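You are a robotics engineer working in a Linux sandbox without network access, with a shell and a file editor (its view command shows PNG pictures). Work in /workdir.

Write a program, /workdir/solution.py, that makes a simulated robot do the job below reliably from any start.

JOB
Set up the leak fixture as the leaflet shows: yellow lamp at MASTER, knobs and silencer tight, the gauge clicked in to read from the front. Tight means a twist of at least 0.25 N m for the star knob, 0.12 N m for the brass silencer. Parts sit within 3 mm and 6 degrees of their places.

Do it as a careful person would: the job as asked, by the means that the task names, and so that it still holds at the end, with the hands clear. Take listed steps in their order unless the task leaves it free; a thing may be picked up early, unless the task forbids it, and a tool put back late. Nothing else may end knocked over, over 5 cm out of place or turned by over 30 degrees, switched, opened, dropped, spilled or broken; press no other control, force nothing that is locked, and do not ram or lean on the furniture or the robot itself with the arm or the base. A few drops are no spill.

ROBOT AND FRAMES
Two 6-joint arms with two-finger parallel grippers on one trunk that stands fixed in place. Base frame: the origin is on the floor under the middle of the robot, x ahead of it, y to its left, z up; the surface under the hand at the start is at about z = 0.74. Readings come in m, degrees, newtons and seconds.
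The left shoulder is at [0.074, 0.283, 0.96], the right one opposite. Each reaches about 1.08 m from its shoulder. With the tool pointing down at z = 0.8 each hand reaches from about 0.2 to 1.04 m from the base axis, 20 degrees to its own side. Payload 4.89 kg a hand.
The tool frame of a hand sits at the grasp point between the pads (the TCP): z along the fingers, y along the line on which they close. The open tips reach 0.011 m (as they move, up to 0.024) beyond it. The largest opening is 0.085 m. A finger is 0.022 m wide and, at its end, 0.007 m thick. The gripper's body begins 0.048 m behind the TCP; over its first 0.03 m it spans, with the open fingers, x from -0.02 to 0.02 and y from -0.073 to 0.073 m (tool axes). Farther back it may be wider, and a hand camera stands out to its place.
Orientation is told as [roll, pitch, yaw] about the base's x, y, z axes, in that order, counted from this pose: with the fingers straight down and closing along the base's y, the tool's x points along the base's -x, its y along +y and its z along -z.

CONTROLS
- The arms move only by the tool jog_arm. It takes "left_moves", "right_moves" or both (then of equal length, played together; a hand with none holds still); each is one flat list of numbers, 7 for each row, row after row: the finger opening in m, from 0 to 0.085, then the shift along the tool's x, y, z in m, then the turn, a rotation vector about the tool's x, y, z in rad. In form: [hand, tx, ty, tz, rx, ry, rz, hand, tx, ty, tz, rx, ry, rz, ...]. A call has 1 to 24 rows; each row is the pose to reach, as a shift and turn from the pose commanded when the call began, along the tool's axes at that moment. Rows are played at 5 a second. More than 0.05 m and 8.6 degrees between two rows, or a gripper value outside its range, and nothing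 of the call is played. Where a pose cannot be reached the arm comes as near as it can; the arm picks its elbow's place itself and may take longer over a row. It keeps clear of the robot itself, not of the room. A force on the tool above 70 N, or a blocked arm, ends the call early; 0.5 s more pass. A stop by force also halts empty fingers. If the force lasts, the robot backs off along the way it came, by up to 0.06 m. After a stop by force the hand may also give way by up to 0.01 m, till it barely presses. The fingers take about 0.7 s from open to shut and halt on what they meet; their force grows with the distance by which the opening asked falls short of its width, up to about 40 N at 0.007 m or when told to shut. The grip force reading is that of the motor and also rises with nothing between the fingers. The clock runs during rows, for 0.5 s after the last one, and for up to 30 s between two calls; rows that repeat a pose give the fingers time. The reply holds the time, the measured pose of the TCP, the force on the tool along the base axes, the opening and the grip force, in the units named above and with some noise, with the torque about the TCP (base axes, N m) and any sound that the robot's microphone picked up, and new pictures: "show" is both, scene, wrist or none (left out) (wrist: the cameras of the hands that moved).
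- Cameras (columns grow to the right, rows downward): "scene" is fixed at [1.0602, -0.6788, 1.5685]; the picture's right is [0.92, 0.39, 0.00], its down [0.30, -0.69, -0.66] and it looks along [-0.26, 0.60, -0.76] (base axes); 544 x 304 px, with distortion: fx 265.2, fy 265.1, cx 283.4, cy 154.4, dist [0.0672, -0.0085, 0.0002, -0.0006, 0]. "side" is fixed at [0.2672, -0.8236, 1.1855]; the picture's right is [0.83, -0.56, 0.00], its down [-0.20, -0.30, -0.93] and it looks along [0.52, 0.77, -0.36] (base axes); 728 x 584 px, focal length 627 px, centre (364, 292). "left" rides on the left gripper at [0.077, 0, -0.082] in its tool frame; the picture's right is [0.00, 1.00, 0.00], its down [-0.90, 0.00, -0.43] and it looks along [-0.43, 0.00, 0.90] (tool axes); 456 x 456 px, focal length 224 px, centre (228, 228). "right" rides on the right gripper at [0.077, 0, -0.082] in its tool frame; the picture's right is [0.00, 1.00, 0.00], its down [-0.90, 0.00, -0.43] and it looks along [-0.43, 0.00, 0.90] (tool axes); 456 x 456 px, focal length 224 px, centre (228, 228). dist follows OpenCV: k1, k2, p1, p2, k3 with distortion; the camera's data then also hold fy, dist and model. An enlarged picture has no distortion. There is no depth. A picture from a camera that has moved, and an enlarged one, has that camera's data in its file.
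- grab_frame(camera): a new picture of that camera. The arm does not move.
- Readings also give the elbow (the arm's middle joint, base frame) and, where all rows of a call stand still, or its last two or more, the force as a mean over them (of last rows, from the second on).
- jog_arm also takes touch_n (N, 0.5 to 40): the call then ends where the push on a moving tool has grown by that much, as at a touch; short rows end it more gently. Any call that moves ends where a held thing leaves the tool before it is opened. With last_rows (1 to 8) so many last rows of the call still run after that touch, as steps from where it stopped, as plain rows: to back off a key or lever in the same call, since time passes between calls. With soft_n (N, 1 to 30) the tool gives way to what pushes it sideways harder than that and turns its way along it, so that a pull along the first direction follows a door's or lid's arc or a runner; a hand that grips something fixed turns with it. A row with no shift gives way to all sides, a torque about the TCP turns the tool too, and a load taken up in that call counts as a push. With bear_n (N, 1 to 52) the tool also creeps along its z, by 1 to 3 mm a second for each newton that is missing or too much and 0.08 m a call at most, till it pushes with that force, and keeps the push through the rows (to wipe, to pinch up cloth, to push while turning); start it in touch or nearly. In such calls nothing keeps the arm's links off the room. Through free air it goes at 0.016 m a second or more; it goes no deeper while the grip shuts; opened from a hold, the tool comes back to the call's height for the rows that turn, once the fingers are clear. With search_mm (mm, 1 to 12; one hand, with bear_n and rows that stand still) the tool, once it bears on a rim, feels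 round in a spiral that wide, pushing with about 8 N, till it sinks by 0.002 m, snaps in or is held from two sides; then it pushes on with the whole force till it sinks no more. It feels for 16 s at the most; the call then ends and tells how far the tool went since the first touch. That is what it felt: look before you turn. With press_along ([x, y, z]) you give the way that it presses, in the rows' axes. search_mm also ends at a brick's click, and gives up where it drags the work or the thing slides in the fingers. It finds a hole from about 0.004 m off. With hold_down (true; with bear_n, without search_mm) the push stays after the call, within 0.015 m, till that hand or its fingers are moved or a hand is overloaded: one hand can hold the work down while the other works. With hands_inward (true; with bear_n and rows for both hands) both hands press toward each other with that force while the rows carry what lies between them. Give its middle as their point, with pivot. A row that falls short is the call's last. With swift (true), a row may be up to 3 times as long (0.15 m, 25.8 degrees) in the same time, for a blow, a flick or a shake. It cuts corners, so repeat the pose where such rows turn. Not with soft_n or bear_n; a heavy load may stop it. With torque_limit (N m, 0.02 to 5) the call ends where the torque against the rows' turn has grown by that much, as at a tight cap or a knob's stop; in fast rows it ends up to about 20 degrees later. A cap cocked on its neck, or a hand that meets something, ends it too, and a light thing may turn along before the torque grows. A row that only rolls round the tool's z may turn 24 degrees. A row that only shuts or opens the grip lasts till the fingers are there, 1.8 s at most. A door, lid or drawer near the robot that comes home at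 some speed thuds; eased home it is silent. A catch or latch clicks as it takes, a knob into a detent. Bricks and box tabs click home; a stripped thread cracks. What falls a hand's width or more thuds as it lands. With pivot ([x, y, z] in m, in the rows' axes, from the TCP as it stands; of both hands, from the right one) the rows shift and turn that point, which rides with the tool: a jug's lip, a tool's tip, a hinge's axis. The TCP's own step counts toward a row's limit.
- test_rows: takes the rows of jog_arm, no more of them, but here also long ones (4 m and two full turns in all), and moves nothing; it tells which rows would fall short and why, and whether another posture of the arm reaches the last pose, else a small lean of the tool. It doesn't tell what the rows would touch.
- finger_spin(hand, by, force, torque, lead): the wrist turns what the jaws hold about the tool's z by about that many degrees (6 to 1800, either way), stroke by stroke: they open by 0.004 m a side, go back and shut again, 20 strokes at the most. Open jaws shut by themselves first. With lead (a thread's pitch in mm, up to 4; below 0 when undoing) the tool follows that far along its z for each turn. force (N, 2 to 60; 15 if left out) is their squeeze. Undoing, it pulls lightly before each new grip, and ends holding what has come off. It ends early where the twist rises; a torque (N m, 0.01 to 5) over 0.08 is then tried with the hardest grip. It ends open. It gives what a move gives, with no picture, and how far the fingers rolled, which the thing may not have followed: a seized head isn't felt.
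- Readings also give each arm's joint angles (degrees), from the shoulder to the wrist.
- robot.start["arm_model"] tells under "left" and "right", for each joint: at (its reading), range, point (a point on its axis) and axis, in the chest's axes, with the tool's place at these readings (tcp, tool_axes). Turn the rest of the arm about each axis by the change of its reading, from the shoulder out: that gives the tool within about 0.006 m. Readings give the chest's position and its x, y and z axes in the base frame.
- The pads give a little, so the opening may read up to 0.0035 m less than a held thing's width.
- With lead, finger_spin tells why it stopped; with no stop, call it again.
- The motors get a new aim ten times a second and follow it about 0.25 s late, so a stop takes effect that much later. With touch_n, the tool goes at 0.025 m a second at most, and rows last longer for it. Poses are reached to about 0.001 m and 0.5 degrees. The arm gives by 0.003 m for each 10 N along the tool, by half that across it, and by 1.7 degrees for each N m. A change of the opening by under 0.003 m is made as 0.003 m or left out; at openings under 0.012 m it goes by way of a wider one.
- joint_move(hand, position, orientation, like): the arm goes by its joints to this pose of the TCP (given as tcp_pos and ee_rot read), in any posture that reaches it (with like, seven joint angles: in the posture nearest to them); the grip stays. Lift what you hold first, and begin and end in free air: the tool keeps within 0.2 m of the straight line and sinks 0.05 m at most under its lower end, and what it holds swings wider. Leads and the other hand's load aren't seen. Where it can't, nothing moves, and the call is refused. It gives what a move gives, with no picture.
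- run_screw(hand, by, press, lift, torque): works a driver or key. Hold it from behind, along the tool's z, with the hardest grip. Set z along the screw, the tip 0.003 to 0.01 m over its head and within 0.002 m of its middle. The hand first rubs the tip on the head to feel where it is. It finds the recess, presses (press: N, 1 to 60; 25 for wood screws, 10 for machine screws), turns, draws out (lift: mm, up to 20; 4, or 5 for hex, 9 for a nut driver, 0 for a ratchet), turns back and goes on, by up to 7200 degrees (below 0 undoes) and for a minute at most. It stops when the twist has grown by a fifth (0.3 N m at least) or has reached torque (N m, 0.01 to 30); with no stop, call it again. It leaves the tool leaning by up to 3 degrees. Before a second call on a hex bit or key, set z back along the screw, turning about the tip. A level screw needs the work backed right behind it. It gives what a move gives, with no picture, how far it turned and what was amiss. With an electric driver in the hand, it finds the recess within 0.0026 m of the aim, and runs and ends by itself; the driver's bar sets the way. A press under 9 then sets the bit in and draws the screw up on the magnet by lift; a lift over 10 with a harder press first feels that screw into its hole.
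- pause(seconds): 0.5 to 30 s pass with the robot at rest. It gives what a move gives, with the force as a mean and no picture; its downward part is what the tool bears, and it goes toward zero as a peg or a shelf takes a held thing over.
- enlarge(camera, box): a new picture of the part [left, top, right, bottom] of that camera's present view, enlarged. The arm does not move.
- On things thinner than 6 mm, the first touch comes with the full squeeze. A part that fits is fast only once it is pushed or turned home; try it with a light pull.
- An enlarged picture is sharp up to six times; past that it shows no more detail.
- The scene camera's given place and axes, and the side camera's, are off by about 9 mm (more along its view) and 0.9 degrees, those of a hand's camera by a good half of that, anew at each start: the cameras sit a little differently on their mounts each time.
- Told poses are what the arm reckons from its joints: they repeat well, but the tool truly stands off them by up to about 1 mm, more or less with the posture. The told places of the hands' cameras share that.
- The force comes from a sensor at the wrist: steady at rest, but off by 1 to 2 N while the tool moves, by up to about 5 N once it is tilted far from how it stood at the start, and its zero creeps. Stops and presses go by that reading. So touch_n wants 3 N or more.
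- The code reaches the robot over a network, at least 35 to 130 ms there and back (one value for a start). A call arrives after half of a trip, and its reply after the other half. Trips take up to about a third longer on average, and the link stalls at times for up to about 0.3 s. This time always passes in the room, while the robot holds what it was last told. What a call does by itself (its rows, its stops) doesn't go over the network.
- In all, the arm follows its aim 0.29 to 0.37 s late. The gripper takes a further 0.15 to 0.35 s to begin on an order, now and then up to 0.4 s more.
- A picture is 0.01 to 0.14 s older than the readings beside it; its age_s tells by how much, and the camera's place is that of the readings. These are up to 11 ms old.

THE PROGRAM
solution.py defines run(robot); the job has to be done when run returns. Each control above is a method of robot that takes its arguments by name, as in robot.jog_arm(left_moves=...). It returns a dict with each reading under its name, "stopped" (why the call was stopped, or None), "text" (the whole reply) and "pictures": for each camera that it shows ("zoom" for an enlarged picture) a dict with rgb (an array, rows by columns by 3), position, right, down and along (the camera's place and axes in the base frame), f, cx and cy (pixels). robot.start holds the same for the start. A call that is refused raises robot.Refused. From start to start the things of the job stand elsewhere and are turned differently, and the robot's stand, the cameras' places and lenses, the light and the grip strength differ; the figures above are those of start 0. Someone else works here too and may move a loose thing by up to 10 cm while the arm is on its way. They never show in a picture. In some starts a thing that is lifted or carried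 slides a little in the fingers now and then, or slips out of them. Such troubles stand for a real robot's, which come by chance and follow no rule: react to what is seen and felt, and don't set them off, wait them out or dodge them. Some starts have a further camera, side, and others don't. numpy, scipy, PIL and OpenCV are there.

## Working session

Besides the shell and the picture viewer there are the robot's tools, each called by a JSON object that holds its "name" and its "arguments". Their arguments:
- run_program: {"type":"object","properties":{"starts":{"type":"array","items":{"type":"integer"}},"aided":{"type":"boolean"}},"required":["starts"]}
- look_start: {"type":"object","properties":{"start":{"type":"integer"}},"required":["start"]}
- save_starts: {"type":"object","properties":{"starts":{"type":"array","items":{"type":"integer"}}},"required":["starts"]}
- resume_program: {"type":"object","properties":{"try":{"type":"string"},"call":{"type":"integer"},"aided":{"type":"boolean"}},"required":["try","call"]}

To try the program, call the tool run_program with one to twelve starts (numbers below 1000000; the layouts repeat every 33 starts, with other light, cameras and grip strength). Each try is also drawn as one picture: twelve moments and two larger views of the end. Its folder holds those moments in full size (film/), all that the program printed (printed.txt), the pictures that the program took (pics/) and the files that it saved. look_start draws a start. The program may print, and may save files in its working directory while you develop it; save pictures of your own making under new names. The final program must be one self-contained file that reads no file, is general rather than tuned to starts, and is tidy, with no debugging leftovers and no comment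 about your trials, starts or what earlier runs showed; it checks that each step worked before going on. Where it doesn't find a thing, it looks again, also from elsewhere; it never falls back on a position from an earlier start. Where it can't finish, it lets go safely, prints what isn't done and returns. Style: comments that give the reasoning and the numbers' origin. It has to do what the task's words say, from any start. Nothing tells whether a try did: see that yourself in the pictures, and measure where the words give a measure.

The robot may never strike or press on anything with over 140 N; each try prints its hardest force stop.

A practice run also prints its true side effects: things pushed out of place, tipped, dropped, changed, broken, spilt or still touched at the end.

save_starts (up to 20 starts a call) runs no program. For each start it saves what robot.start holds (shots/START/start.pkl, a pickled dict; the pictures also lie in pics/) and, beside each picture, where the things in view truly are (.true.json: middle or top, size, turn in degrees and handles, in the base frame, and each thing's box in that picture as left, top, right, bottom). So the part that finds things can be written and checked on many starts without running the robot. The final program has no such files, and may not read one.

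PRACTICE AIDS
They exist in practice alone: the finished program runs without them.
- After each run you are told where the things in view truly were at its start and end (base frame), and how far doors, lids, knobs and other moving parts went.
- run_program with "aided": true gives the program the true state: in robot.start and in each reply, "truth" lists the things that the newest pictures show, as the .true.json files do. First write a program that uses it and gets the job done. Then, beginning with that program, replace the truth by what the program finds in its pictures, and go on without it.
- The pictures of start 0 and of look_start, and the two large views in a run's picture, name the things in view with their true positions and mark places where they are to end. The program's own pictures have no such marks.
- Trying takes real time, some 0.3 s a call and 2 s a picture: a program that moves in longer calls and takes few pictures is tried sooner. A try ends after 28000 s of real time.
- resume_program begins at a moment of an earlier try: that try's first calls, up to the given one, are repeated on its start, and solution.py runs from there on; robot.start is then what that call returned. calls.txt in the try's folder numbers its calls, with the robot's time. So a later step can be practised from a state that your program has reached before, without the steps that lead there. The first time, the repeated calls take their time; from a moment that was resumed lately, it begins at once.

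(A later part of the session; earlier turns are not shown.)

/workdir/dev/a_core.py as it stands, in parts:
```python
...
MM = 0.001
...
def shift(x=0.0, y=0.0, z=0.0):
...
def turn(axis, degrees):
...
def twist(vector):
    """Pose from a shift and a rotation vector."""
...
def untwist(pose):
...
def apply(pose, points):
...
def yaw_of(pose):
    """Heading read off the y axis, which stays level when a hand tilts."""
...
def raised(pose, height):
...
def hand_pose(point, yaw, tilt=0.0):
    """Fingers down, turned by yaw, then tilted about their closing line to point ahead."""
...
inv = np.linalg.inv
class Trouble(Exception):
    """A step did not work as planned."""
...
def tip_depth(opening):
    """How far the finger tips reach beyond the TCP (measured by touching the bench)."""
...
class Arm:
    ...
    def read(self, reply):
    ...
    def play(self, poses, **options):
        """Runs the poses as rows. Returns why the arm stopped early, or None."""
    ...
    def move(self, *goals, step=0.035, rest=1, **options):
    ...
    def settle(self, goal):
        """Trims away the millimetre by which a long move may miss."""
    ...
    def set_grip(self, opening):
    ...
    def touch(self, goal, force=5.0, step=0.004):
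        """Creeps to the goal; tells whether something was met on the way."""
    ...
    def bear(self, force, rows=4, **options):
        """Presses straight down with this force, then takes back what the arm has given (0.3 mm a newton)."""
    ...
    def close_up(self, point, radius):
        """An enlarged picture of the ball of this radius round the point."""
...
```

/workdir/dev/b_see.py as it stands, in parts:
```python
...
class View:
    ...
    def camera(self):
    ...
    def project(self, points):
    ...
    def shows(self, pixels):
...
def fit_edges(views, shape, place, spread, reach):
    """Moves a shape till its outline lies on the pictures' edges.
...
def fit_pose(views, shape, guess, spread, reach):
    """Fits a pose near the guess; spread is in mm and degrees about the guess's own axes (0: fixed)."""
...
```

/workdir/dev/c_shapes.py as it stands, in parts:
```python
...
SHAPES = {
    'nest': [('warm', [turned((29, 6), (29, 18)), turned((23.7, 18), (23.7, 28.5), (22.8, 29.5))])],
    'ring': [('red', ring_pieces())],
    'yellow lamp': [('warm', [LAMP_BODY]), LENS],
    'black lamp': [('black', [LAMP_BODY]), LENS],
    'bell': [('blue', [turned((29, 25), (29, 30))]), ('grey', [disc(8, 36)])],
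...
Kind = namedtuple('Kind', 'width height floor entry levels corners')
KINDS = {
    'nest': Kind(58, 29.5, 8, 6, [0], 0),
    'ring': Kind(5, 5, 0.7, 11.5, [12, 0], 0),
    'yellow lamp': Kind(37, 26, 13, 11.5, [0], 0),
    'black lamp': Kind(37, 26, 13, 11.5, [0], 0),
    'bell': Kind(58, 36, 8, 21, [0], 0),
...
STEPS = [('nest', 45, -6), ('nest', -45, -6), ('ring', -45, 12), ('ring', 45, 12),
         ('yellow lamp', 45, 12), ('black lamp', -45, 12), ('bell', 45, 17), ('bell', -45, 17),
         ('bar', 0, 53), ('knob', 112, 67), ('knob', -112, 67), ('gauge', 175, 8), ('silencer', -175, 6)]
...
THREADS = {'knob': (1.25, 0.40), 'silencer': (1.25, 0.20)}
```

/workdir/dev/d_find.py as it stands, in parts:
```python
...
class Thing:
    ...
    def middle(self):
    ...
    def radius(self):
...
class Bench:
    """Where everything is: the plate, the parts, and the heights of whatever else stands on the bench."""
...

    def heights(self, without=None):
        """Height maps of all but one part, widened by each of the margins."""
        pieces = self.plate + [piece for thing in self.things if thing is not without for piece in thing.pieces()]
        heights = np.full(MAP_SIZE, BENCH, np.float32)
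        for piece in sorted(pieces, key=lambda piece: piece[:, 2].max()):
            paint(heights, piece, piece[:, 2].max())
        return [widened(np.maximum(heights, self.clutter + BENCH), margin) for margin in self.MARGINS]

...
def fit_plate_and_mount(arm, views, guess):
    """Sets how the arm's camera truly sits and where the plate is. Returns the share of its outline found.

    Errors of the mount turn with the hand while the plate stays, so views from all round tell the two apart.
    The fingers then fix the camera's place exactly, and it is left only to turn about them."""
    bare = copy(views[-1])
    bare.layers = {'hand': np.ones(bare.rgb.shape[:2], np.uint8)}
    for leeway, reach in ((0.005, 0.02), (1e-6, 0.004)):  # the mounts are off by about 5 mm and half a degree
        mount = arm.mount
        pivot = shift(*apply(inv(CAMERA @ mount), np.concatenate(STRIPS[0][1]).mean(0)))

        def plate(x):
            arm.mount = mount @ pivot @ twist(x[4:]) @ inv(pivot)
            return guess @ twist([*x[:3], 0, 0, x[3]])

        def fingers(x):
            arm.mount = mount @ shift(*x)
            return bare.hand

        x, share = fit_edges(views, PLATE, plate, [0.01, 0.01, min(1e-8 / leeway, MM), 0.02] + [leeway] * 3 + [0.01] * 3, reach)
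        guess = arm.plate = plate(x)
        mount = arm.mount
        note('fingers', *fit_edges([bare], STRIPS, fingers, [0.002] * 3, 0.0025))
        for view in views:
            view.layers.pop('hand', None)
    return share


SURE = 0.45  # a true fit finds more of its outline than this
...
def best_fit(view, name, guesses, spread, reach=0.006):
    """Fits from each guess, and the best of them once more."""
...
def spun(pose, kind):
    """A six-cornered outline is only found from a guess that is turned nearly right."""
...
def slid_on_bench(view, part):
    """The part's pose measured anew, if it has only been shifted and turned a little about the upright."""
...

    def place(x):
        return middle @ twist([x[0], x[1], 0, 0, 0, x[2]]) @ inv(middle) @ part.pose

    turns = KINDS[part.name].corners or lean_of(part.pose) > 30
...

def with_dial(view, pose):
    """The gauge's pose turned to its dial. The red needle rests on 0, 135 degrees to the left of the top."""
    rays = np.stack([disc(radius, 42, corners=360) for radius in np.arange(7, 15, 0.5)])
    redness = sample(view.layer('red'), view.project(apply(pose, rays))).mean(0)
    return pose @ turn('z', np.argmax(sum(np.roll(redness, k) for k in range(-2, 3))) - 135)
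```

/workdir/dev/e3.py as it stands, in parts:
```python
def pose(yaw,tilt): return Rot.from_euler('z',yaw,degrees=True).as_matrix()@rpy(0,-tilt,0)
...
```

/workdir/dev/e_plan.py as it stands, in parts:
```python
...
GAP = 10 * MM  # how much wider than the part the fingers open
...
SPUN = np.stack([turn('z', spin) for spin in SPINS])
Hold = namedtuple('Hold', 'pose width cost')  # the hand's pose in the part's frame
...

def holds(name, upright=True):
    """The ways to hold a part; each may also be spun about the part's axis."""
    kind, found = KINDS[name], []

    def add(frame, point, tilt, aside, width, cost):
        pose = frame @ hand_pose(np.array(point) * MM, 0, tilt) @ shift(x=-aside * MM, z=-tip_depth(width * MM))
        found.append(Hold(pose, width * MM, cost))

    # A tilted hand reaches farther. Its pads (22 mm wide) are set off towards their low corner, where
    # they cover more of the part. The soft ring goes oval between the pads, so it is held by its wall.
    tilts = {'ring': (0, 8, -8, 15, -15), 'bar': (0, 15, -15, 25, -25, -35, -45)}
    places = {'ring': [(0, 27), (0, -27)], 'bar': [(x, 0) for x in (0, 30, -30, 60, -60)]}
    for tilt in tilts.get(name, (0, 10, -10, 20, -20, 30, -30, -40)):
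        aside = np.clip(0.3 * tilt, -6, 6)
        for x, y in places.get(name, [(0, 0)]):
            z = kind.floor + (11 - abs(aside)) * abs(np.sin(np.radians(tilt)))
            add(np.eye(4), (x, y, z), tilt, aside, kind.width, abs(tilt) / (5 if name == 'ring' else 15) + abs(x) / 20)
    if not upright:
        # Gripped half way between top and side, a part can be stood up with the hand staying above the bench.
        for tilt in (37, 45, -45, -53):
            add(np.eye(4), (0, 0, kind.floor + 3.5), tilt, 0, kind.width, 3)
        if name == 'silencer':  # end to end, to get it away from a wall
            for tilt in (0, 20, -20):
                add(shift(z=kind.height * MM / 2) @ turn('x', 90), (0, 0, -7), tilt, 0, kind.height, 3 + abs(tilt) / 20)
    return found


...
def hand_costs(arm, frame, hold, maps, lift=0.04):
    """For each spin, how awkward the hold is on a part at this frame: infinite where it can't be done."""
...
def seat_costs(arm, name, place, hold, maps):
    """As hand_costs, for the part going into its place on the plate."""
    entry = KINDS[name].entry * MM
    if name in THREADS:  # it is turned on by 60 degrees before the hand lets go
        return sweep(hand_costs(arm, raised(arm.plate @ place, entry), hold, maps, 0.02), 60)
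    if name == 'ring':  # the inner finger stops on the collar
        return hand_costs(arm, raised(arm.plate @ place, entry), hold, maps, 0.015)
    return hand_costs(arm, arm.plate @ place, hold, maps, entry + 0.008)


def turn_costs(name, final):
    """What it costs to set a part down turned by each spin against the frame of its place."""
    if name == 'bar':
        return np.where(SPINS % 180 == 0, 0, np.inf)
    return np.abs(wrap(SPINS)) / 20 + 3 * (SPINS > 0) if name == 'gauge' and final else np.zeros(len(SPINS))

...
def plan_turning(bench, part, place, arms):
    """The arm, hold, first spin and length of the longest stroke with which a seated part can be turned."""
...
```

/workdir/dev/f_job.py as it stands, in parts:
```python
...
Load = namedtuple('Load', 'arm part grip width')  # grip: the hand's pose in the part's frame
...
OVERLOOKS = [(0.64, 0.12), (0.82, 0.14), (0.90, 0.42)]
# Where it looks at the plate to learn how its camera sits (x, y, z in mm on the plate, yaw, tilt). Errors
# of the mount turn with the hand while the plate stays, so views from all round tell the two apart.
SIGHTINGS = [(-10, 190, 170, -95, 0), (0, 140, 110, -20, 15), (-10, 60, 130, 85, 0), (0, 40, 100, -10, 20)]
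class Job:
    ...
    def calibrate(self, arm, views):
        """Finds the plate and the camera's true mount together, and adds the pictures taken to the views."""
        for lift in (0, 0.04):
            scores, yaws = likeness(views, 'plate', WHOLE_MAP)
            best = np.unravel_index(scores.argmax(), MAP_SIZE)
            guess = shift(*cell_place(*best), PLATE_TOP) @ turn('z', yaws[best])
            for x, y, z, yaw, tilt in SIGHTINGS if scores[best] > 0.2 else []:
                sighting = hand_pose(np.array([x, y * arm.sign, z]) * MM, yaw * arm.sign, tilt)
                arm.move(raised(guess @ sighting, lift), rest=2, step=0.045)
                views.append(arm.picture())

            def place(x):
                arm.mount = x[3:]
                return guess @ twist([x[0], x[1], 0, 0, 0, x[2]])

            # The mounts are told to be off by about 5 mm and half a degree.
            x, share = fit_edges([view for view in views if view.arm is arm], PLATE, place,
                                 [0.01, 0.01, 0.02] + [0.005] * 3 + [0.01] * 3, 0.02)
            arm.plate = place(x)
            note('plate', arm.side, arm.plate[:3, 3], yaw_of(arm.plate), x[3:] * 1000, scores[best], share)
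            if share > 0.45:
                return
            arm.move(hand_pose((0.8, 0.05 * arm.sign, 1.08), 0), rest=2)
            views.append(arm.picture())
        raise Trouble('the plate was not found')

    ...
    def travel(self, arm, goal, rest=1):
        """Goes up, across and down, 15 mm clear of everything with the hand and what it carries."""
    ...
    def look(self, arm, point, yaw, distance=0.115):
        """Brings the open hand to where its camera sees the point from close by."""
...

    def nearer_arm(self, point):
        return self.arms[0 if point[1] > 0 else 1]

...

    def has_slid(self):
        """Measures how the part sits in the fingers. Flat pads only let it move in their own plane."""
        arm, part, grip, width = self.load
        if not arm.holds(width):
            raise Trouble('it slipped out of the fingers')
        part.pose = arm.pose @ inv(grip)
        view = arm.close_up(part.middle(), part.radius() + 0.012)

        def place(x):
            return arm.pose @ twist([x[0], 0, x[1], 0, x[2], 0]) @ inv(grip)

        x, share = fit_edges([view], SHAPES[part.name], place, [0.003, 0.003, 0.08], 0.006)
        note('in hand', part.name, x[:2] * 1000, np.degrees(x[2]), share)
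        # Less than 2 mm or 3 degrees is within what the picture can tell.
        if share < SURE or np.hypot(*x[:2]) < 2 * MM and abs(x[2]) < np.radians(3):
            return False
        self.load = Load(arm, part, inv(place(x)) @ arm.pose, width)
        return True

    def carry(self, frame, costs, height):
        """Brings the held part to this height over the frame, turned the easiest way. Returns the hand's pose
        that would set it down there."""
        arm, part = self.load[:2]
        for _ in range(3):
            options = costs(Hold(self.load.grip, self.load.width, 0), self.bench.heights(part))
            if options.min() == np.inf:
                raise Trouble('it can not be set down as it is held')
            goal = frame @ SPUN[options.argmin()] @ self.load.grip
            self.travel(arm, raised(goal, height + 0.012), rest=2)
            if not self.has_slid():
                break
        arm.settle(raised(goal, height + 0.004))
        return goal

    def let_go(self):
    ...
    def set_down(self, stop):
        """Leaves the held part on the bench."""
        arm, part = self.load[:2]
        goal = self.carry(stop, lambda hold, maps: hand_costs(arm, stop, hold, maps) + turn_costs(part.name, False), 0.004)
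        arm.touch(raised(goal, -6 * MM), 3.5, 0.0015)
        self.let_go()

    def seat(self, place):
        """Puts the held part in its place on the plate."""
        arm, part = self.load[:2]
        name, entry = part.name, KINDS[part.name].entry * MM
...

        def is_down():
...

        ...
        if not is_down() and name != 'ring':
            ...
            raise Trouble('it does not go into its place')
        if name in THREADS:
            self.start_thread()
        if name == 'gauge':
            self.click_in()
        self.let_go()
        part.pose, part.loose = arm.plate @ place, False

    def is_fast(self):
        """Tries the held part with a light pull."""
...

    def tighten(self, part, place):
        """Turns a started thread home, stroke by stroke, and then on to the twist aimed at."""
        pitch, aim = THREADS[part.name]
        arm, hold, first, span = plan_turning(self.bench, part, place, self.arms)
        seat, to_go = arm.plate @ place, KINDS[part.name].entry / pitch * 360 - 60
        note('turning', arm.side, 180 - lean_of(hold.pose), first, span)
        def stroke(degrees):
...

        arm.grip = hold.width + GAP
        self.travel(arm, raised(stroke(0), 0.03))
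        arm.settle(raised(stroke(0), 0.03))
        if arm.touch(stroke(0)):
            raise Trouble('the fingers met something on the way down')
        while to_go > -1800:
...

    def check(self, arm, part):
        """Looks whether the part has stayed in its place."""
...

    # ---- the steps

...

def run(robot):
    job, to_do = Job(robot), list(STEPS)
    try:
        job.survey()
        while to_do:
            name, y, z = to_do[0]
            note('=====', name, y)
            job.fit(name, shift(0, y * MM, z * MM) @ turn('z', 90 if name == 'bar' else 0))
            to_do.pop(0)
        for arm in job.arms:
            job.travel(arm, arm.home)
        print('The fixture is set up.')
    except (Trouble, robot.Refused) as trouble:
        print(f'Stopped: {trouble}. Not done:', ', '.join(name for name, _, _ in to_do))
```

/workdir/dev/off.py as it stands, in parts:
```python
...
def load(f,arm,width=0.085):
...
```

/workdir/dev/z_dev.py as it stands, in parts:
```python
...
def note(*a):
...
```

```bash
cd /workdir && cat dev/t16.py dev/t17.py dev/t18.py; cat dev/x_common.py | head -60; nproc; free -g
```

```text
from off import *
import off,re
np.set_printoptions(suppress=True,linewidth=200,precision=2)
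M=pickle.load(open('/tmp/M2.pkl','rb'))
recs=[]
for run in ('014_start3','014_start1'):
    L=[l for l in open(f'../runs/{run}/printed.txt') if re.search(r'\] (inspect|hover|in hand|check|leg|=====) ',l)]
    Z=sorted(glob.glob(f'../runs/{run}/pics/*zoom.png')); i=0
    for j,l in enumerate(L):
        w=l.split()
        if w[1]=='=====': y=int(w[-1]); continue
        if w[1]=='leg': continue
        m=re.match(r'\[.*?\] (inspect|hover|in hand|check) ([a-z ]+?) \[',l); what,name=m.groups()
        if what=='inspect':
            side=L[j+1].split()[3]; nums=[float(x) for x in re.findall(r'-?\d+\.?\d*',l)]
            P=shift(*nums[4:7])@turn('z',nums[7])
        k=KINDS[name]; a=FakeArm(side); a.mount,a.plate=M[run,side]
        v=load(Z[i],a,{'hover':(k.width+10)*MM,'in hand':k.width*MM}.get(what,.085)); i+=1
        G=P
        if what=='in hand':
            G=min((v.hand@inv(h.pose) for h in holds(name)),key=lambda Q:lean_of(Q)*50+np.linalg.norm(v.project(apply(Q,[0,0,k.height*MM/2]))-228)*(name!='bar')+ (np.linalg.norm(Q[:2,3]-v.hand[:2,3])*1000 if name=='bar' else 0))
        if what=='check': G=a.plate@shift(0,y*MM,[z for n,yy,z in STEPS if n==name][0]*MM)
        recs.append((what,name,v,G))
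pickle.dump(recs,open('/tmp/recs.pkl','wb'))
from off import *
import off
np.set_printoptions(suppress=True,linewidth=200,precision=1)
recs=pickle.load(open('/tmp/recs.pkl','rb')); ims=[]
for what,name,v,G in recs:
    if len(sys.argv)>1 and not any(a in (name,what) for a in sys.argv[1:]): continue
    if what=='in hand':
        place=lambda x: v.hand@twist([x[0],0,x[1],0,x[2],0])@inv(v.hand)@G
        x,sh=fit_edges([v],SHAPES[name],place,[.003,.003,.08],.006); P=place(x); d=x*[1000,1000,57.3]
        if name=='ring': P,sh=fit_pose([v],SHAPES[name],G,(3,3,3,6,6,0),.006); d=untwist(inv(G)@P)*np.repeat([1000,57.3],3)
    else:
        P,sh=fit_pose([v],SHAPES[name],G,(3,3,0,0,0,3*(name=='bar')),.004); d=(P[:3,3]-G[:3,3])*1000
    print(v.id,v.arm.side,what,name,d,round(sh,2))
    ims.append(draw(v,[(P,SHAPES[name])],f'{what} {sh:.2f}'))
cv2.imwrite('/tmp/a.png',mont(ims[:16],4))
from off import *
recs=pickle.load(open('/tmp/recs.pkl','rb')); ims=[]
for what,name,v,G in recs[:58]:
    if v.id[:3] in ('330','325','200','174','067','220'):
        P,sh=fit_pose([v],SHAPES[name],G,(3,3,0,0,0,3*(name=='bar')),.004)
        sc=3 if name=='bar' else 1.35
        im=np.uint8(255*(v.rgb[:,:,::-1]/255)**.7); im=cv2.resize(im,None,fx=sc,fy=sc,interpolation=cv2.INTER_CUBIC)
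        for ch,Q,N in outline(v,P,SHAPES[name]):
            px=v.project(apply(P,Q)); o,st=find_edges(v.layer(ch),px,N,2+v.zoom)
            for a,b in zip(px[::2],(px+o[:,None]*N)[::2]):
                cv2.circle(im,tuple(np.int32((a*sc-.5)*8)),6,(255,0,255),-1,cv2.LINE_AA,3); cv2.circle(im,tuple(np.int32((b*sc-.5)*8)),6,(0,255,255),-1,cv2.LINE_AA,3)
        if name=='bar': im=im[:615,380:995] if v.id[:3]=='330' else im[250:865,380:995]
        cv2.putText(im,f'{v.id} {sh:.2f}',(3,14),0,.5,(0,255,255)); ims.append(im[:615,:615])
cv2.imwrite('/tmp/a.png',mont(ims,3))
MOUNT0={'right':np.array([0.06,-3.1,4.65,-3.56,8.94,-0.45])*MM,'left':np.array([-4.12,-8.04,7.02,-1.17,0.31,-3.15])*MM}
PL=shift(.8902,-.0503,.762)
def arms(robot):
    A=[Arm(robot,'left',(0.06,0.42,0.96)),Arm(robot,'right',(0.06,-0.42,0.96))]
    for a in A: a.mount=MOUNT0[a.side]
    return A
def park(a):
    a.move(raised(a.pose,max(0,0.93-a.pose[2,3])),hand_pose((0.6,0.45*a.sign,1.0),0))
def hold(width,floor,mid,tilt,x=0,y=0):
    tip=floor+11*abs(np.sin(np.radians(tilt)))
    d=(mid-tip)/np.cos(np.radians(tilt))
    return hand_pose(np.array([x,y,mid])*MM,0,tilt)@shift(z=d*MM-tip_depth(width*MM))
def st(a,txt=''):
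    r=a.reply
    print(f"{txt} t={r['t']} p={np.round(a.pose[:3,3]*1000,1)} yaw={yaw_of(a.pose):.1f} w={a.width*1000:.1f} gf={r[a.side+'_grip_force']} F={a.force} M={a.moment} stop={(r['stopped'] or '')[:90]}", {k:v for k,v in r.items() if 'sound' in k or 'hear' in k or 'mic' in k})
def locate(a,name,guess,rad=0.04,spread=(5,5,0,0,0,0)):
    v=a.close_up(guess[:3,3]+[0,0,.015],rad)
    P,sh=fit_pose([v],SHAPES[name],guess,spread,.005)
    print('located',name,np.round(P[:3,3]*1000,2),round(yaw_of(P),1),round(sh,2))
    return P
def inhand(a,name,H,rad=0.045):
    g=a.pose@inv(H)
    v=a.close_up(g[:3,3]+[0,0,.015],rad)
    P,sh=fit_pose([v],SHAPES[name],g,(3,3,3,5,5,0),.004)
    d=untwist(inv(g)@P)
    print('inhand',name,np.round(d[:3]*1000,2),np.round(np.degrees(d[3:]),1),round(sh,2))
    return inv(P)@a.pose
def pick(a,name,guess,yaw,H,width,squeeze=7,pre=14,spread=(5,5,0,0,0,0),rad=.04):
    g=guess@turn('z',yaw)
    a.grip=min(WIDE,(width+pre)*MM)
    a.move(raised(a.pose,max(0,0.90-a.pose[2,3])),raised(g@H,0.11),rest=2)
    P=locate(a,name,g,rad,spread)
    a.move(raised(P@H,0.035)); a.settle(raised(P@H,0.035))
    a.touch(P@H,6); st(a,'at grasp')
    H=inv(P)@a.pose
    a.set_grip((width-squeeze)*MM); st(a,'closed')
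    a.move(raised(a.pose,0.05),rest=3); st(a,'lifted')
    return H
def place(a,name,H,goal,clear=0.02,over=0.004,force=5):
    a.move(raised(a.pose,max(0,0.90-a.pose[2,3])),raised(goal@H,max(0.05,0.90-(goal@H)[2,3])),raised(goal@H,clear),rest=2); a.settle(raised(goal@H,clear)); st(a,'hover')
    inhand(a,name,H)
    a.touch(raised(goal@H,-over),force); st(a,'down')
    print('   part z above goal',round(((a.pose@inv(H))[2,3]-goal[2,3])*1000,2))
def release(a,by=0.012):
    a.set_grip(a.width+by); st(a,'open')
    a.move(raised(a.pose,0.06),rest=2)
def tr(a,name):
    print([(t['centre'],t['yaw'],t['tilt']) for t in a.reply.get('truth',[]) if t['name']==name])
2
               total        used        free      shared  buff/cache   available
Mem:               3           0           3           0           0           3
Swap:              0           0           0
```

```bash
cd /workdir && ls runs/014_start3/pics/*zoom* | head -16; python3 dev/m.py /tmp/a.png 4 $(ls runs/014_start3/pics/*zoom* | sed -n '9,19p') $(ls runs/014_start1/pics/*zoom* | sed -n '10p')
```

```text
runs/014_start3/pics/047_zoom.json
runs/014_start3/pics/047_zoom.png
runs/014_start3/pics/049_zoom.json
runs/014_start3/pics/049_zoom.png
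runs/014_start3/pics/058_zoom.json
runs/014_start3/pics/058_zoom.png
runs/014_start3/pics/067_zoom.json
runs/014_start3/pics/067_zoom.png
runs/014_start3/pics/075_zoom.json
runs/014_start3/pics/075_zoom.png
runs/014_start3/pics/077_zoom.json
runs/014_start3/pics/077_zoom.png
runs/014_start3/pics/086_zoom.json
runs/014_start3/pics/086_zoom.png
runs/014_start3/pics/095_zoom.json
runs/014_start3/pics/095_zoom.pngTraceback (most recent call last):
  File "/workdir/dev/m.py", line 18, in <module>
    cv2.imwrite(out,mont(ims,cols))
                    ~~~~^^^^^^^^^^
  File "/workdir/dev/mont.py", line 3, in mont
    h=max(i.shape[0] for i in ims); w=max(i.shape[1] for i in ims)
  File "/workdir/dev/mont.py", line 3, in <genexpr>
    h=max(i.shape[0] for i in ims); w=max(i.shape[1] for i in ims)
          ^^^^^^^
AttributeError: 'NoneType' object has no attribute 'shape'
```

View /tmp/a.png

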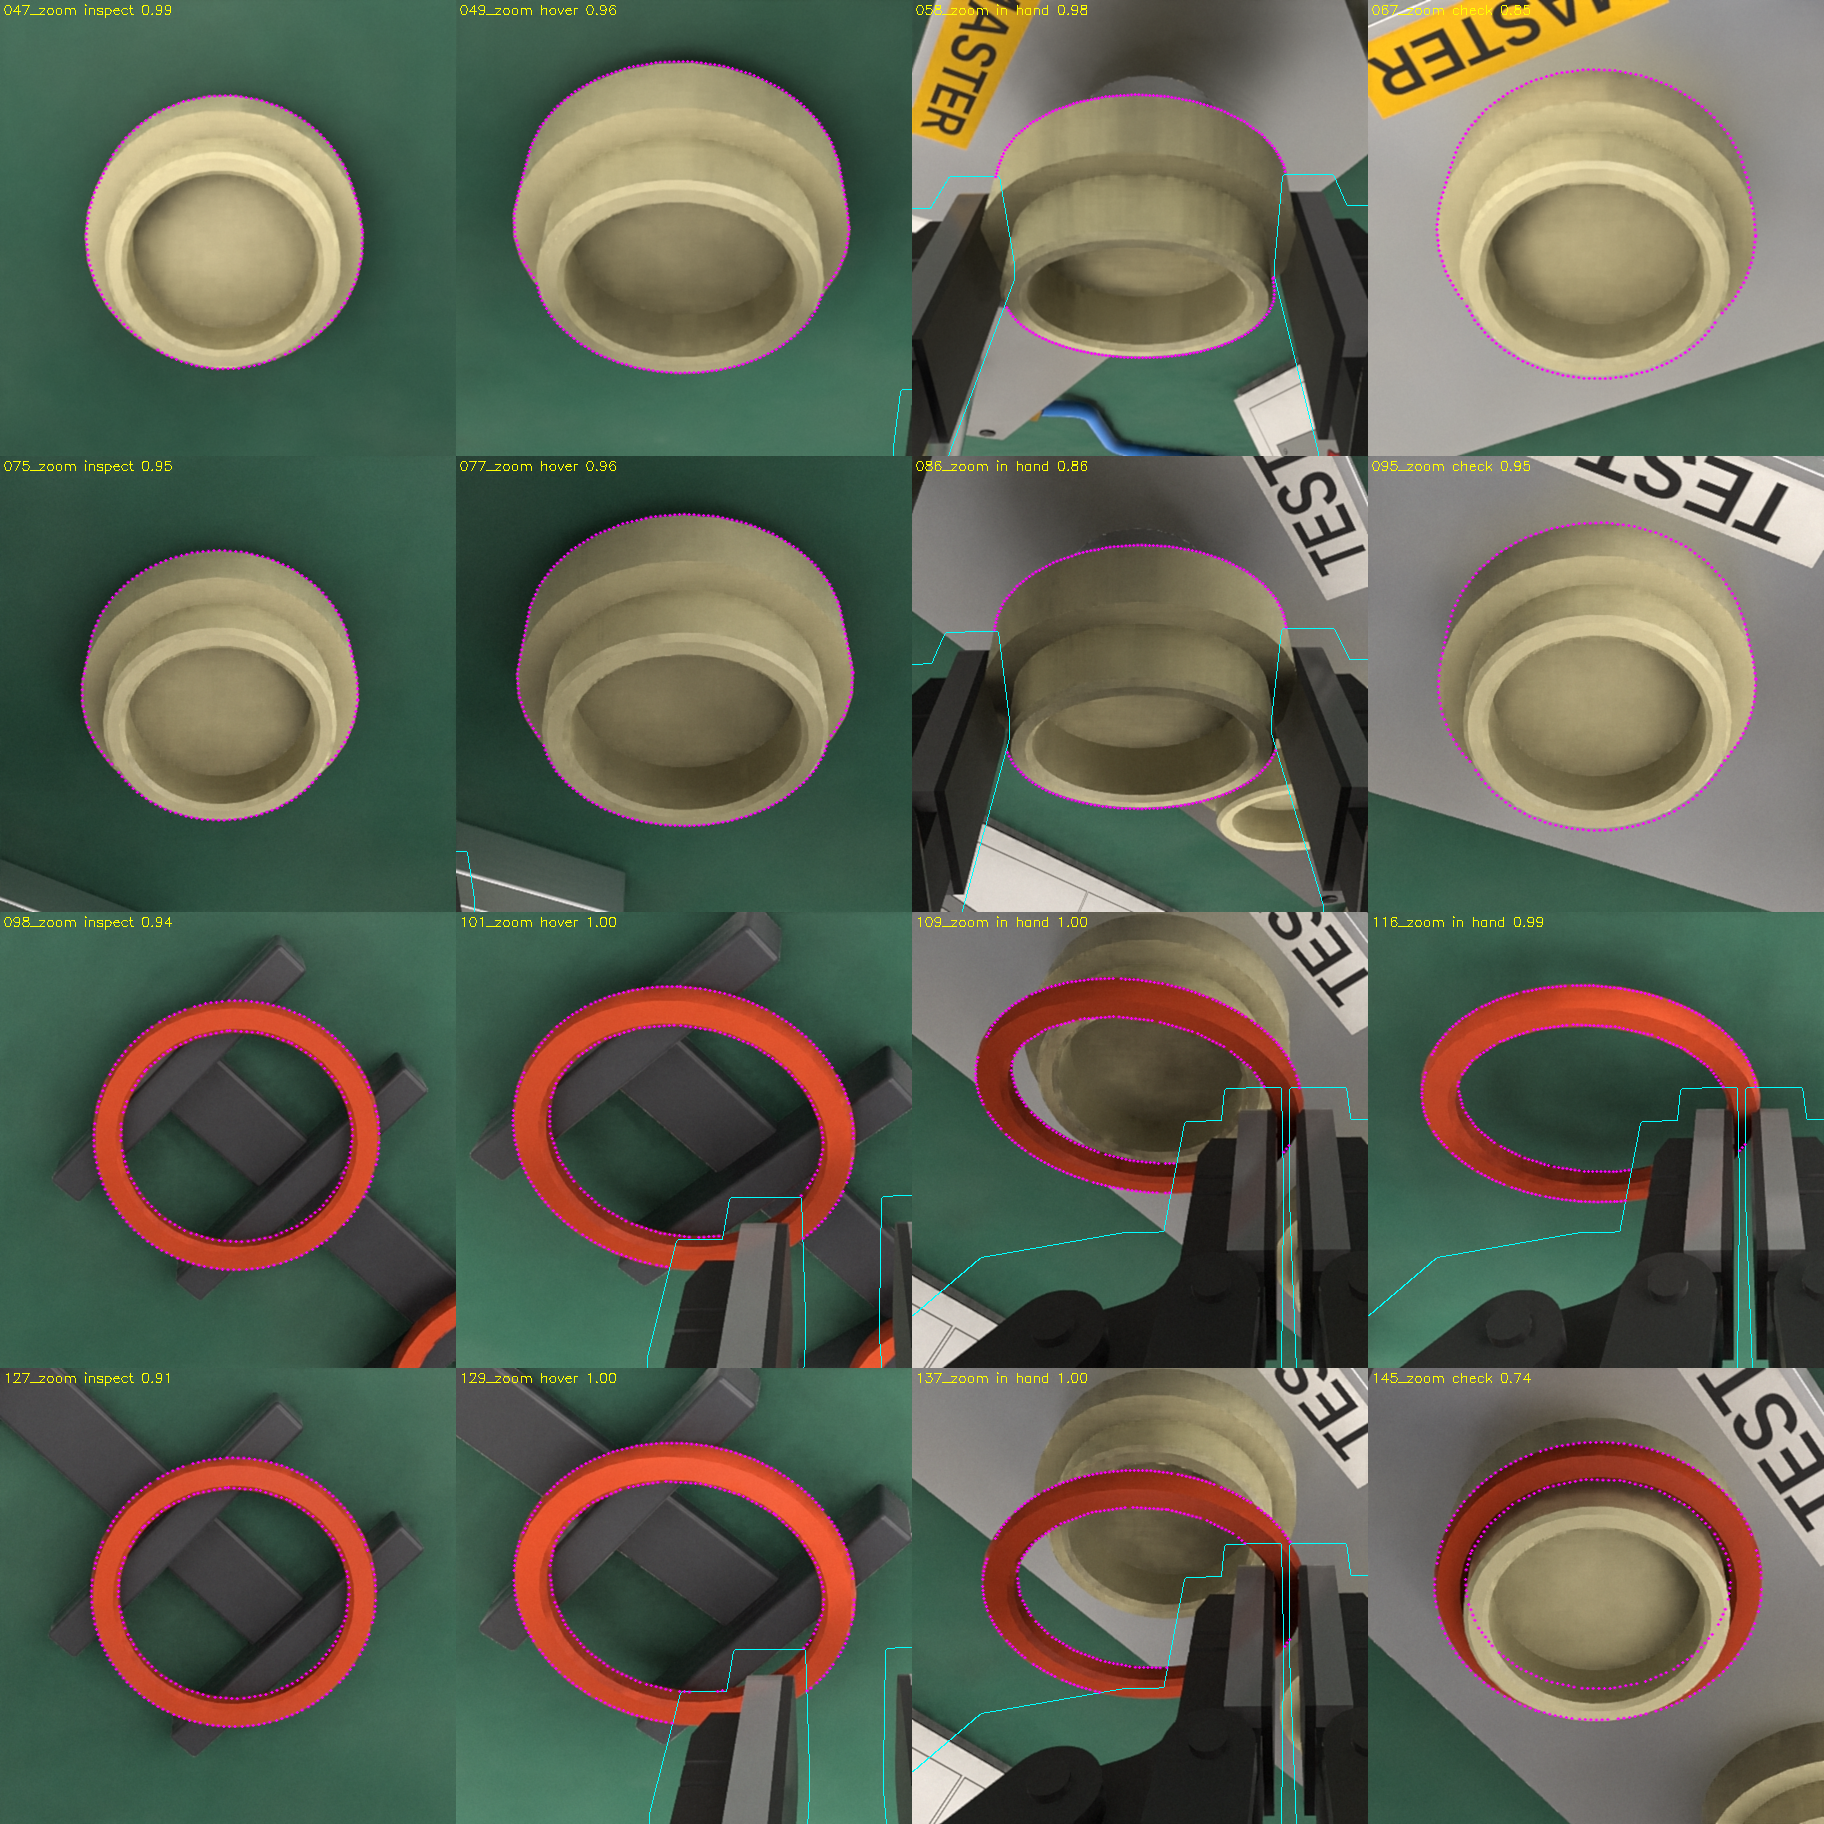

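```bash
cd /workdir && grep -n -E "^ *(6[0-9]|7[0-2]) " runs/014_start3/calls.txt | cut -c1-140; head -3 runs/014_start3/calls.txt | cut -c1-200
python3 - <<'E'
import pickle,numpy as np
M=pickle.load(open('/tmp/M2.pkl','rb'))
m=M['014_start3','right'][0]
open('/workdir/dev/x6.py','w').write('''
def run(robot):
    import os
    try: print('read', len(open('/workdir/dev/mk').read()), os.getcwd())
    except Exception as e: print('cannot read', e, os.getcwd())
    a=Arm(robot,'right'); a.mount=np.array(%r)
    part=Thing('ring',shift(.636,-.267,.752))
    a.move(raised(a.pose,.05))
    for tilt,aside,low,r,yaw in ((0,0,.7,26,0),(12,9,.5,27,0),(20,9,.5,27,0),(30,9,.5,27.5,0),(30,7,.5,27.5,30),(20,11,.5,27.5,-30),(40,8,.5,27.5,0),(20,9,.5,-27,60)):
        z=low+(11-aside)*np.sin(np.radians(tilt))
        H=turn('z',yaw)@hand_pose(np.array([0,r,z])*MM,0,tilt)@shift(x=-aside*MM,z=-tip_depth(6*MM))
        a.grip=.016
        a.move(raised(a.pose,.02),raised(part.pose@H,.04),rest=2)
        part.pose,sh=slid_on_bench(a.close_up(part.middle(),.045),part)
        g=part.pose@H
        a.settle(raised(g,.02)); a.touch(g); a.set_grip(0); w0=a.width
        a.move(raised(a.pose,.02),rest=3); w1=a.width
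        a.move(raised(a.pose,.04),raised(a.pose,.0),rest=3)
        G=a.pose@inv(H); v=a.close_up(G[:3,3],.045)
        P,sh=fit_pose([v],SHAPES['ring'],G,(3,3,3,8,8,0),.006)
        note('RING',tilt,aside,r,'w',w0*1000,w1*1000,a.width*1000,untwist(inv(G)@P)*np.repeat([1000,57.3],3),sh)
        a.move(raised(g,.004),g,step=.004); a.set_grip(.016); a.move(raised(a.pose,.02))
''' % m.tolist())
E
dev/mk x6.py
```

```text
60:60 120.3 s jog_arm
61:61 120.4 s enlarge
62:62 121.7 s jog_arm
63:63 123.0 s jog_arm
64:64 126.0 s jog_arm
65:65 128.3 s jog_arm
66:66 129.6 s jog_arm
67:67 133.2 s jog_arm
68:68 133.3 s enlarge
69:69 134.6 s jog_arm
70:70 135.9 s jog_arm
71:71 138.2 s jog_arm
72:72 139.6 s jog_arm
1 1.9 s jog_arm
2 2.0 s grab_frame
3 5.0 s jog_arm
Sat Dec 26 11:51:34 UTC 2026
```

{"name": "resume_program", "arguments": {"try": "014_start3", "call": 1, "aided": true}}

```text
start 3: the program ran to its end; ended at 140 s after 98 calls; force stops 0; side effects: none; picture: runs/015_start3/film.png
truly, at the start (base frame, m): nylon nest middle [0.638, 0.197, 0.755], turned 124.0 degrees; seal ring middle [0.684, -0.191, 0.754], turned -122.0 degrees; master marker lamp middle [0.794, -0.075, 0.753], turned 7.0 degrees; test bell middle [0.655, 0.335, 0.758], turned -129.0 degrees; nylon nest middle [0.81, 0.187, 0.755], turned -49.0 degrees; seal ring middle [0.636, -0.267, 0.754], turned -122.0 degrees; marker lamp middle [0.813, 0.063, 0.753], turned -55.0 degrees; test bell middle [0.794, 0.306, 0.758], turned 115.0 degrees; clamp bar middle [0.623, 0.011, 0.747], turned 159.0 degrees; star knob middle [0.795, -0.392, 0.752], turned -76.0 degrees; star knob middle [0.928, -0.38, 0.752], turned -104.0 degrees; pressure gauge middle [0.991, 0.43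, 0.761], turned -48.0 degrees; brass silencer middle [0.95, 0.275, 0.773], turned -118.0 degrees; seal rest middle [0.66, -0.229, 0.746], turned -122.0 degrees
truly, at the end (base frame, m): nylon nest middle [0.638, 0.197, 0.755], turned 124.0 degrees; seal ring middle [0.684, -0.192, 0.754], turned -122.0 degrees; master marker lamp middle [0.794, -0.075, 0.753], turned 7.0 degrees; test bell middle [0.655, 0.335, 0.758], turned -129.0 degrees; nylon nest middle [0.81, 0.187, 0.755], turned -49.0 degrees; seal ring middle [0.645, -0.262, 0.754], turned -107.0 degrees; marker lamp middle [0.813, 0.063, 0.753], turned -55.0 degrees; test bell middle [0.794, 0.306, 0.758], turned 115.0 degrees; clamp bar middle [0.623, 0.011, 0.747], turned 159.0 degrees; star knob middle [0.795, -0.392, 0.752], turned -76.0 degrees; star knob middle [0.928, -0.38, 0.752], turned -104.0 degrees; pressure gauge middle [0.991, 0.43, 0.761], turned -48.0 degrees; brass silencer middle [0.95, 0.275, 0.773], turned -118.0 degrees; seal rest middle [0.66, -0.229, 0.746], turned -122.0 degrees
read 216 /workdir/runs/015_start3
[15.9] RING 0 0 26 w 7.60 7.60 7.60 [ 0.94  0.54  0.98 -3.08  1.63 -0.  ] 0.98
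[32.2] RING 12 9 27 w 5.20 5.20 5.20 [ 2.12  0.03  2.41 -7.7   4.45 -0.  ] 0.99
[48.9] RING 20 9 27 w 4.80 4.80 4.80 [ 4.01  1.28  2.93 -5.89  0.02 -0.  ] 0.98
[65.0] RING 30 9 27.50 w 4.40 4.40 4.40 [ 0.42  1.64  1.03 -3.09  1.28  0.  ] 0.99
[82.0] RING 30 7 27.50 w 4.40 4.40 4.40 [-1.36  0.6   0.34 -1.32 -0.98  0.  ] 1.00
[99.8] RING 20 11 27.50 w 4.40 4.40 4.40 [ 0.82  1.49  0.91 -4.06  2.15 -0.  ] 1.00
[116.8] RING 40 8 27.50 w 4.80 4.80 4.80 [-1.58  1.86  2.08 -3.57  1.78  0.  ] 1.00
[134.4] RING 20 9 -27 w 4.80 4.80 4.80 [ 0.94 -0.21  0.59  0.8   0.49  0.  ] 0.91
```

```bash
cd /workdir/dev && python3 - <<'E'
import re
def sub(f,a,b,n=1):
    s=open(f).read(); assert s.count(a)>=1,(f,a); open(f,'w').write(s.replace(a,b) if n==0 else s.replace(a,b,n))

# ---- d_find
sub('d_find.py','''    for leeway, reach in ((0.005, 0.02), (1e-6, 0.004)):  # the mounts are off by about 5 mm and half a degree
''','''    # The mounts are off by about 5 mm and half a degree. The plate's height is freed once the camera's place is known.
    for leeway, height, reach in ((0.005, 1e-6, 0.02), (1e-6, 0.001, 0.004)):
''')
sub('d_find.py','[0.01, 0.01, min(1e-8 / leeway, MM), 0.02]','[0.01, 0.01, height, 0.02]')
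sub('d_find.py','''    def heights(self, without=None):
        """Height maps of all but one part, widened by each of the margins."""
        pieces = self.plate + [piece for thing in self.things if thing is not without for piece in thing.pieces()]''','''    def heights(self, *without):
        """Height maps of all but these parts, widened by each of the margins."""
        pieces = self.plate + [piece for thing in self.things if thing not in without for piece in thing.pieces()]''')
sub('d_find.py','''def with_dial(view, pose):''','''def apparent_shift(view, part, pose):
    """How far (m) the part would be seen to move if it went to this pose. A picture tells little along its rays."""
    points = part.points()
    before, after = view.project(points), view.project(apply(pose @ inv(part.pose), points))
    depth = apply(inv(view.camera()), points)[:, 2]
    return np.max(np.linalg.norm(after - before, axis=1) * depth / view.focal[0] * view.shows(before))


def with_dial(view, pose):''')

# ---- e_plan
s=open('e_plan.py').read()
a=s.index('def holds('); b=s.index('@cache')
s=s[:a]+'''def hold_at(point, tilt, aside, width, cost, frame=np.eye(4)):
    """The finger tips' edge goes through the point, `aside` from the middle of the pads (all in mm)."""
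    pose = frame @ hand_pose(np.array(point) * MM, 0, tilt) @ shift(x=-aside * MM, z=-tip_depth(width * MM))
    return Hold(pose, width * MM, cost)


def holds(name, upright=True):
    """The ways to hold a part; each may also be spun about the part's axis."""
    kind, found = KINDS[name], []
    # A tilted hand reaches farther. Its pads (22 mm wide) are set off towards their low corner, where they
    # cover more of the part. The soft ring goes oval between the pads, so that corner pinches its wall.
    tilts = {'ring': (30, -30, 40, -40), 'bar': (0, 15, -15, 25, -25, -35, -45)}
    places = {'ring': [(0, 27.3), (0, -27.3)], 'bar': [(x, 0) for x in (0, 30, -30, 60, -60)]}
    for tilt in tilts.get(name, (0, 10, -10, 20, -20, 30, -30, -40)):
        aside = np.clip(0.3 * tilt, *((-8, 8) if name == 'ring' else (-6, 6)))
        for x, y in places.get(name, [(0, 0)]):
            z = kind.floor + (11 - abs(aside)) * abs(np.sin(np.radians(tilt)))
            found.append(hold_at((x, y, z), tilt, aside, kind.width, abs(tilt) / 15 + abs(x) / 20))
    if not upright:
        # Gripped half way between top and side, a part can be stood up with the hand staying above the bench.
        found += [hold_at((0, 0, kind.floor + 3.5), tilt, 0, kind.width, 3) for tilt in (37, 45, -45, -53)]
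        if name == 'silencer':  # end to end, to get it away from a wall
            across = shift(z=kind.height * MM / 2) @ turn('x', 90)
            found += [hold_at((0, 0, -7), tilt, 0, kind.height, 3 + abs(tilt) / 20, across) for tilt in (0, 20, -20)]
    return found


'''+s[b:]
open('e_plan.py','w').write(s)
sub('c_shapes.py',"'ring': Kind(5, 5, 0.7, 11.5, [12, 0], 0)","'ring': Kind(5, 5, 0.6, 11.5, [12, 0], 0)")

# ---- f_job
s=open('f_job.py').read()
a=s.index('''
            def place(x):
                arm.mount = x[3:]'''); b=s.index("                return\n            arm.move(hand_pose((0.8")
s=s[:a]+'''            share = fit_plate_and_mount(arm, [view for view in views if view.arm is arm], guess)
            note('plate', arm.side, arm.plate[:3, 3], yaw_of(arm.plate), untwist(arm.mount) * 1000, scores[best], share)
            if share > SURE:
'''+s[b:]
s=s.replace('''# Where it looks at the plate to learn how its camera sits (x, y, z in mm on the plate, yaw, tilt). Errors
# of the mount turn with the hand while the plate stays, so views from all round tell the two apart.''','''# Where it looks at the plate from all round, to learn how its camera sits (x, y, z in mm on the plate, yaw, tilt).''')
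a=s.index('    def has_slid(self):'); b=s.index('    def carry(')
s=s[:a]+'''    def has_slid(self):
        """Measures how the part sits in the fingers. Flat pads only let it move in their own plane, but the
        ring may also roll on its wall."""
        arm, part, grip, width = self.load
        if not arm.holds(width):
            raise Trouble('it slipped out of the fingers')
        part.pose = arm.pose @ inv(grip)
        view = arm.close_up(part.middle(), part.radius() + 0.012)

        def place(x):
            return arm.pose @ twist([*x, 0]) @ inv(grip)

        roll = 1 if part.name == 'ring' else 1e-4
        x, share = fit_edges([view], SHAPES[part.name], place, [0.003, 0.003 * roll, 0.003, 0.1 * roll, 0.1], 0.006)
        note('in hand', part.name, x[:3] * 1000, np.degrees(x[3:]), share, apparent_shift(view, part, place(x)) * 1000)
        if share < SURE or apparent_shift(view, part, place(x)) < (0.7 if part.name == 'ring' else 1.5) * MM:
            return False
        self.load = Load(arm, part, inv(place(x)) @ arm.pose, width)
        return True

'''+s[b:]
s=s.replace('''        self.let_go()
        part.pose, part.loose = arm.plate @ place, False
''','''        if not arm.holds(self.load.width):
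            raise Trouble('it slipped out of the fingers')
        self.let_go()
        part.pose, part.loose = arm.plate @ place, False
''')
s=s.replace('''    def is_fast(self):''','''    def reach_down(self, arm, goal, opening, past=0.0):
        """Lowers the open fingers round a seated part. Returns how far above the goal they stopped."""
        arm.grip = opening
        self.travel(arm, raised(goal, 0.03))
        arm.settle(raised(goal, 0.03))
        arm.touch(raised(goal, -past), 5, 0.003)
        return arm.pose[2, 3] - goal[2, 3]

    def press_ring(self, arm, ring, place):
        """Pushes the ring flat onto its seat with both finger tips, which clear the collar by 2 mm."""
        seat = arm.plate @ place
        maps = self.bench.heights(*[thing for thing in self.bench.things if not thing.loose])
        ways = [hold_at((0, 0, 5.5), tilt, 9 * np.sign(tilt), 51.5, tilt / 15) for tilt in (0, 10, 20, 30)]
        costs = np.array([hand_costs(arm, seat, way, maps) for way in ways])
        way, spin = np.unravel_index(costs.argmin(), costs.shape)
        goal = seat @ SPUN[spin] @ ways[way].pose
        if self.reach_down(arm, goal, ways[way].width, 4 * MM) > 1.5 * MM:
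            arm.bear(10)
        note('pressed', (arm.pose[2, 3] - goal[2, 3]) * 1000)
        arm.move(raised(arm.pose, 0.03), step=0.02)

    def is_fast(self):''')
s=s.replace('''        arm.grip = hold.width + GAP
        self.travel(arm, raised(stroke(0), 0.03))
        arm.settle(raised(stroke(0), 0.03))
        if arm.touch(stroke(0)):
            raise''','''        if self.reach_down(arm, stroke(0), hold.width + GAP) > 3 * MM:
            raise''')
s=s.replace('''    def tighten(self, part, place):
        """Turns a started thread home, stroke by stroke, and then on to the twist aimed at."""''','''    def tighten(self, part, place, to_go):
        """Turns a started thread home (about to_go degrees), stroke by stroke, and then on to the twist aimed at."""''')
s=s.replace("seat, to_go = arm.plate @ place, KINDS[part.name].entry / pitch * 360 - 60","seat = arm.plate @ place")
a=s.index('    def check(self'); b=s.index('    # ---- the steps')
s=s[:a]+'''    def swivel(self, part, place, degrees):
        """Turns the gauge in its coupler, as far as one stroke allows."""
        arm, hold, first, span = plan_turning(self.bench, part, place, self.arms)
        degrees = np.clip(degrees, -span, span)
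        poses = [arm.plate @ place @ turn('z', first - span / 2 + degrees * part_way) @ hold.pose
                 for part_way in np.linspace(-0.5, 0.5, int(abs(degrees) / 7) + 2)]
        if self.reach_down(arm, poses[0], hold.width + GAP) > 3 * MM:
            raise Trouble('the fingers met something on the way down')
        arm.set_grip(0)
        arm.play(poses + poses[-1:] * 2)
        arm.set_grip(hold.width + GAP)
        arm.move(raised(arm.pose, 0.045), step=0.02)

    def check(self, part, place):
        """Looks whether the part sits in its place. Returns by how many degrees a gauge is turned wrong."""
        arm, kind = self.working_arm(), KINDS[part.name]
        part.pose = arm.plate @ place
        self.look(arm, part.middle(), yaw_of(arm.pose), 0.09)
        view = arm.close_up(part.middle(), part.radius() + 0.012)
        pose, share = best_fit(view, part.name, spun(part.pose, kind), (2, 2, 2, 3, 3, 10 * bool(kind.corners)), 0.005)
        off = untwist(inv(part.pose) @ pose)
        dial = yaw_of(inv(part.pose) @ with_dial(view, pose)) if part.name == 'gauge' else 0
        note('check', part.name, off[:3] * 1000, np.degrees(off[3:]), share, dial,
             apparent_shift(view, part, pose @ turn('z', -np.degrees(off[5]))) * 1000)
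        return dial

'''+s[b:]
s=s.replace('''    def nearer_arm(self, point):''','''    def working_arm(self):
        return max(self.arms, key=lambda arm: np.linalg.norm(arm.pose[:3, 3] - arm.home[:3, 3]))

    def nearer_arm(self, point):''')
s=s.replace('''                if name in THREADS:
                    self.tighten(part, place)
                self.check(min(self.arms, key=lambda arm: arm.pose[2, 3]), part)
                return
''','''                if name == 'ring':
                    self.press_ring(self.working_arm(), part, place)
                if name in THREADS:
                    self.tighten(part, place, KINDS[name].entry / THREADS[name][0] * 360 - 60)
                for _ in range(4):
                    askew = self.check(part, place)
                    if abs(askew) < 2.5:
                        return part
                    self.swivel(part, place, -askew)
''')
open('f_job.py','w').write(s)

open('z_dev.py','w').write('''

import pickle, sys
CLOCK = [0]; TRUTH = [None]; CALLS = [0]
NAMES = {'nest': 'nylon nest', 'ring': 'seal ring', 'yellow lamp': 'master marker lamp', 'black lamp': 'marker lamp', 'bell': 'test bell',
         'bar': 'clamp bar', 'knob': 'star knob', 'gauge': 'pressure gauge', 'silencer': 'brass silencer'}
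def log(arm):
    r = arm.reply
    CLOCK[0] = r['t']
    if r.get('stopped') or r.get('heard'):
        print(f"   [{r['t']}] {arm.side} p={np.round(arm.pose[:3,3]*1000,1)} w={arm.width*1000:.1f} gf={r[arm.side+'_grip_force']} F={arm.force} M={arm.moment} stop={(r['stopped'] or '')[:90]} heard={r.get('heard')}")
def note(*a):
    def f(x):
        if isinstance(x, np.ndarray): return np.array2string(x, precision=4 if abs(x).max() < 1.3 and len(x) == 3 and abs(x[2]) > .7 and abs(x[0]) > .4 else 1, suppress_small=True)
        if isinstance(x, (float, np.floating)): return f'{x:.2f}'
        return str(x)[:60]
    extra = ''
    if a[0] in ('inspect', 'hover', 'in hand', 'check') and TRUTH[0]:
        part = sys._getframe(1).f_locals['part']; m = part.middle()
        c = [t for t in TRUTH[0] if t['name'] == NAMES[part.name]]
        if c:
            t = min(c, key=lambda t: np.linalg.norm(t['centre'] - m))
            extra = f"| truth-believed {np.round((t['centre'] - m) * 1000, 1)} yaw {t['yaw']} tilt {t['tilt']}"
    print(f'[{CLOCK[0]}]', *map(f, a), extra)
class Counted:
    def __init__(s, robot): s.r = robot; s.start = robot.start; s.Refused = robot.Refused
    def __getattr__(s, n):
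        def call(**k):
            CALLS[0] += 1
            r = getattr(s.r, n)(**k)
            if n in ('enlarge', 'grab_frame'): TRUTH[0] = r.get('truth')
            return r
        return call
_run, _fit = run, Job.fit
def fit(self, name, place):
    if not hasattr(self, 'n'): self.n = 0
    pickle.dump(dict(n=self.n, calls=CALLS[0], arms=[(a.mount, a.plate, a.grip) for a in self.arms], things=[(t.name, t.pose, t.loose) for t in self.bench.things],
                     bench={k: v for k, v in vars(self.bench).items() if k != 'things'}), open(f'state{self.n}.pkl', 'wb'))
    print('STATE', self.n, 'call', CALLS[0]); self.n += 1
    return _fit(self, name, place)
Job.fit = fit
RESUME = None
def restore(self):
    S = pickle.load(open('/workdir/runs/%s/state%d.pkl' % RESUME, 'rb'))
    self.n, CALLS[0] = S['n'], S['calls']
    for a, x in zip(self.arms, S['arms']): a.mount, a.plate, a.grip = x
    self.bench = Bench.__new__(Bench); vars(self.bench).update(S['bench']); self.bench.things = []
    for n, p, l in S['things']: self.bench.things.append(Thing(n, p)); self.bench.things[-1].loose = l
def run(robot):
    if RESUME: Job.survey = restore; del STEPS[:RESUME[1]]
    _run(Counted(robot))
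''')
E
./mk
```

```text
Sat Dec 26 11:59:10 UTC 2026
```

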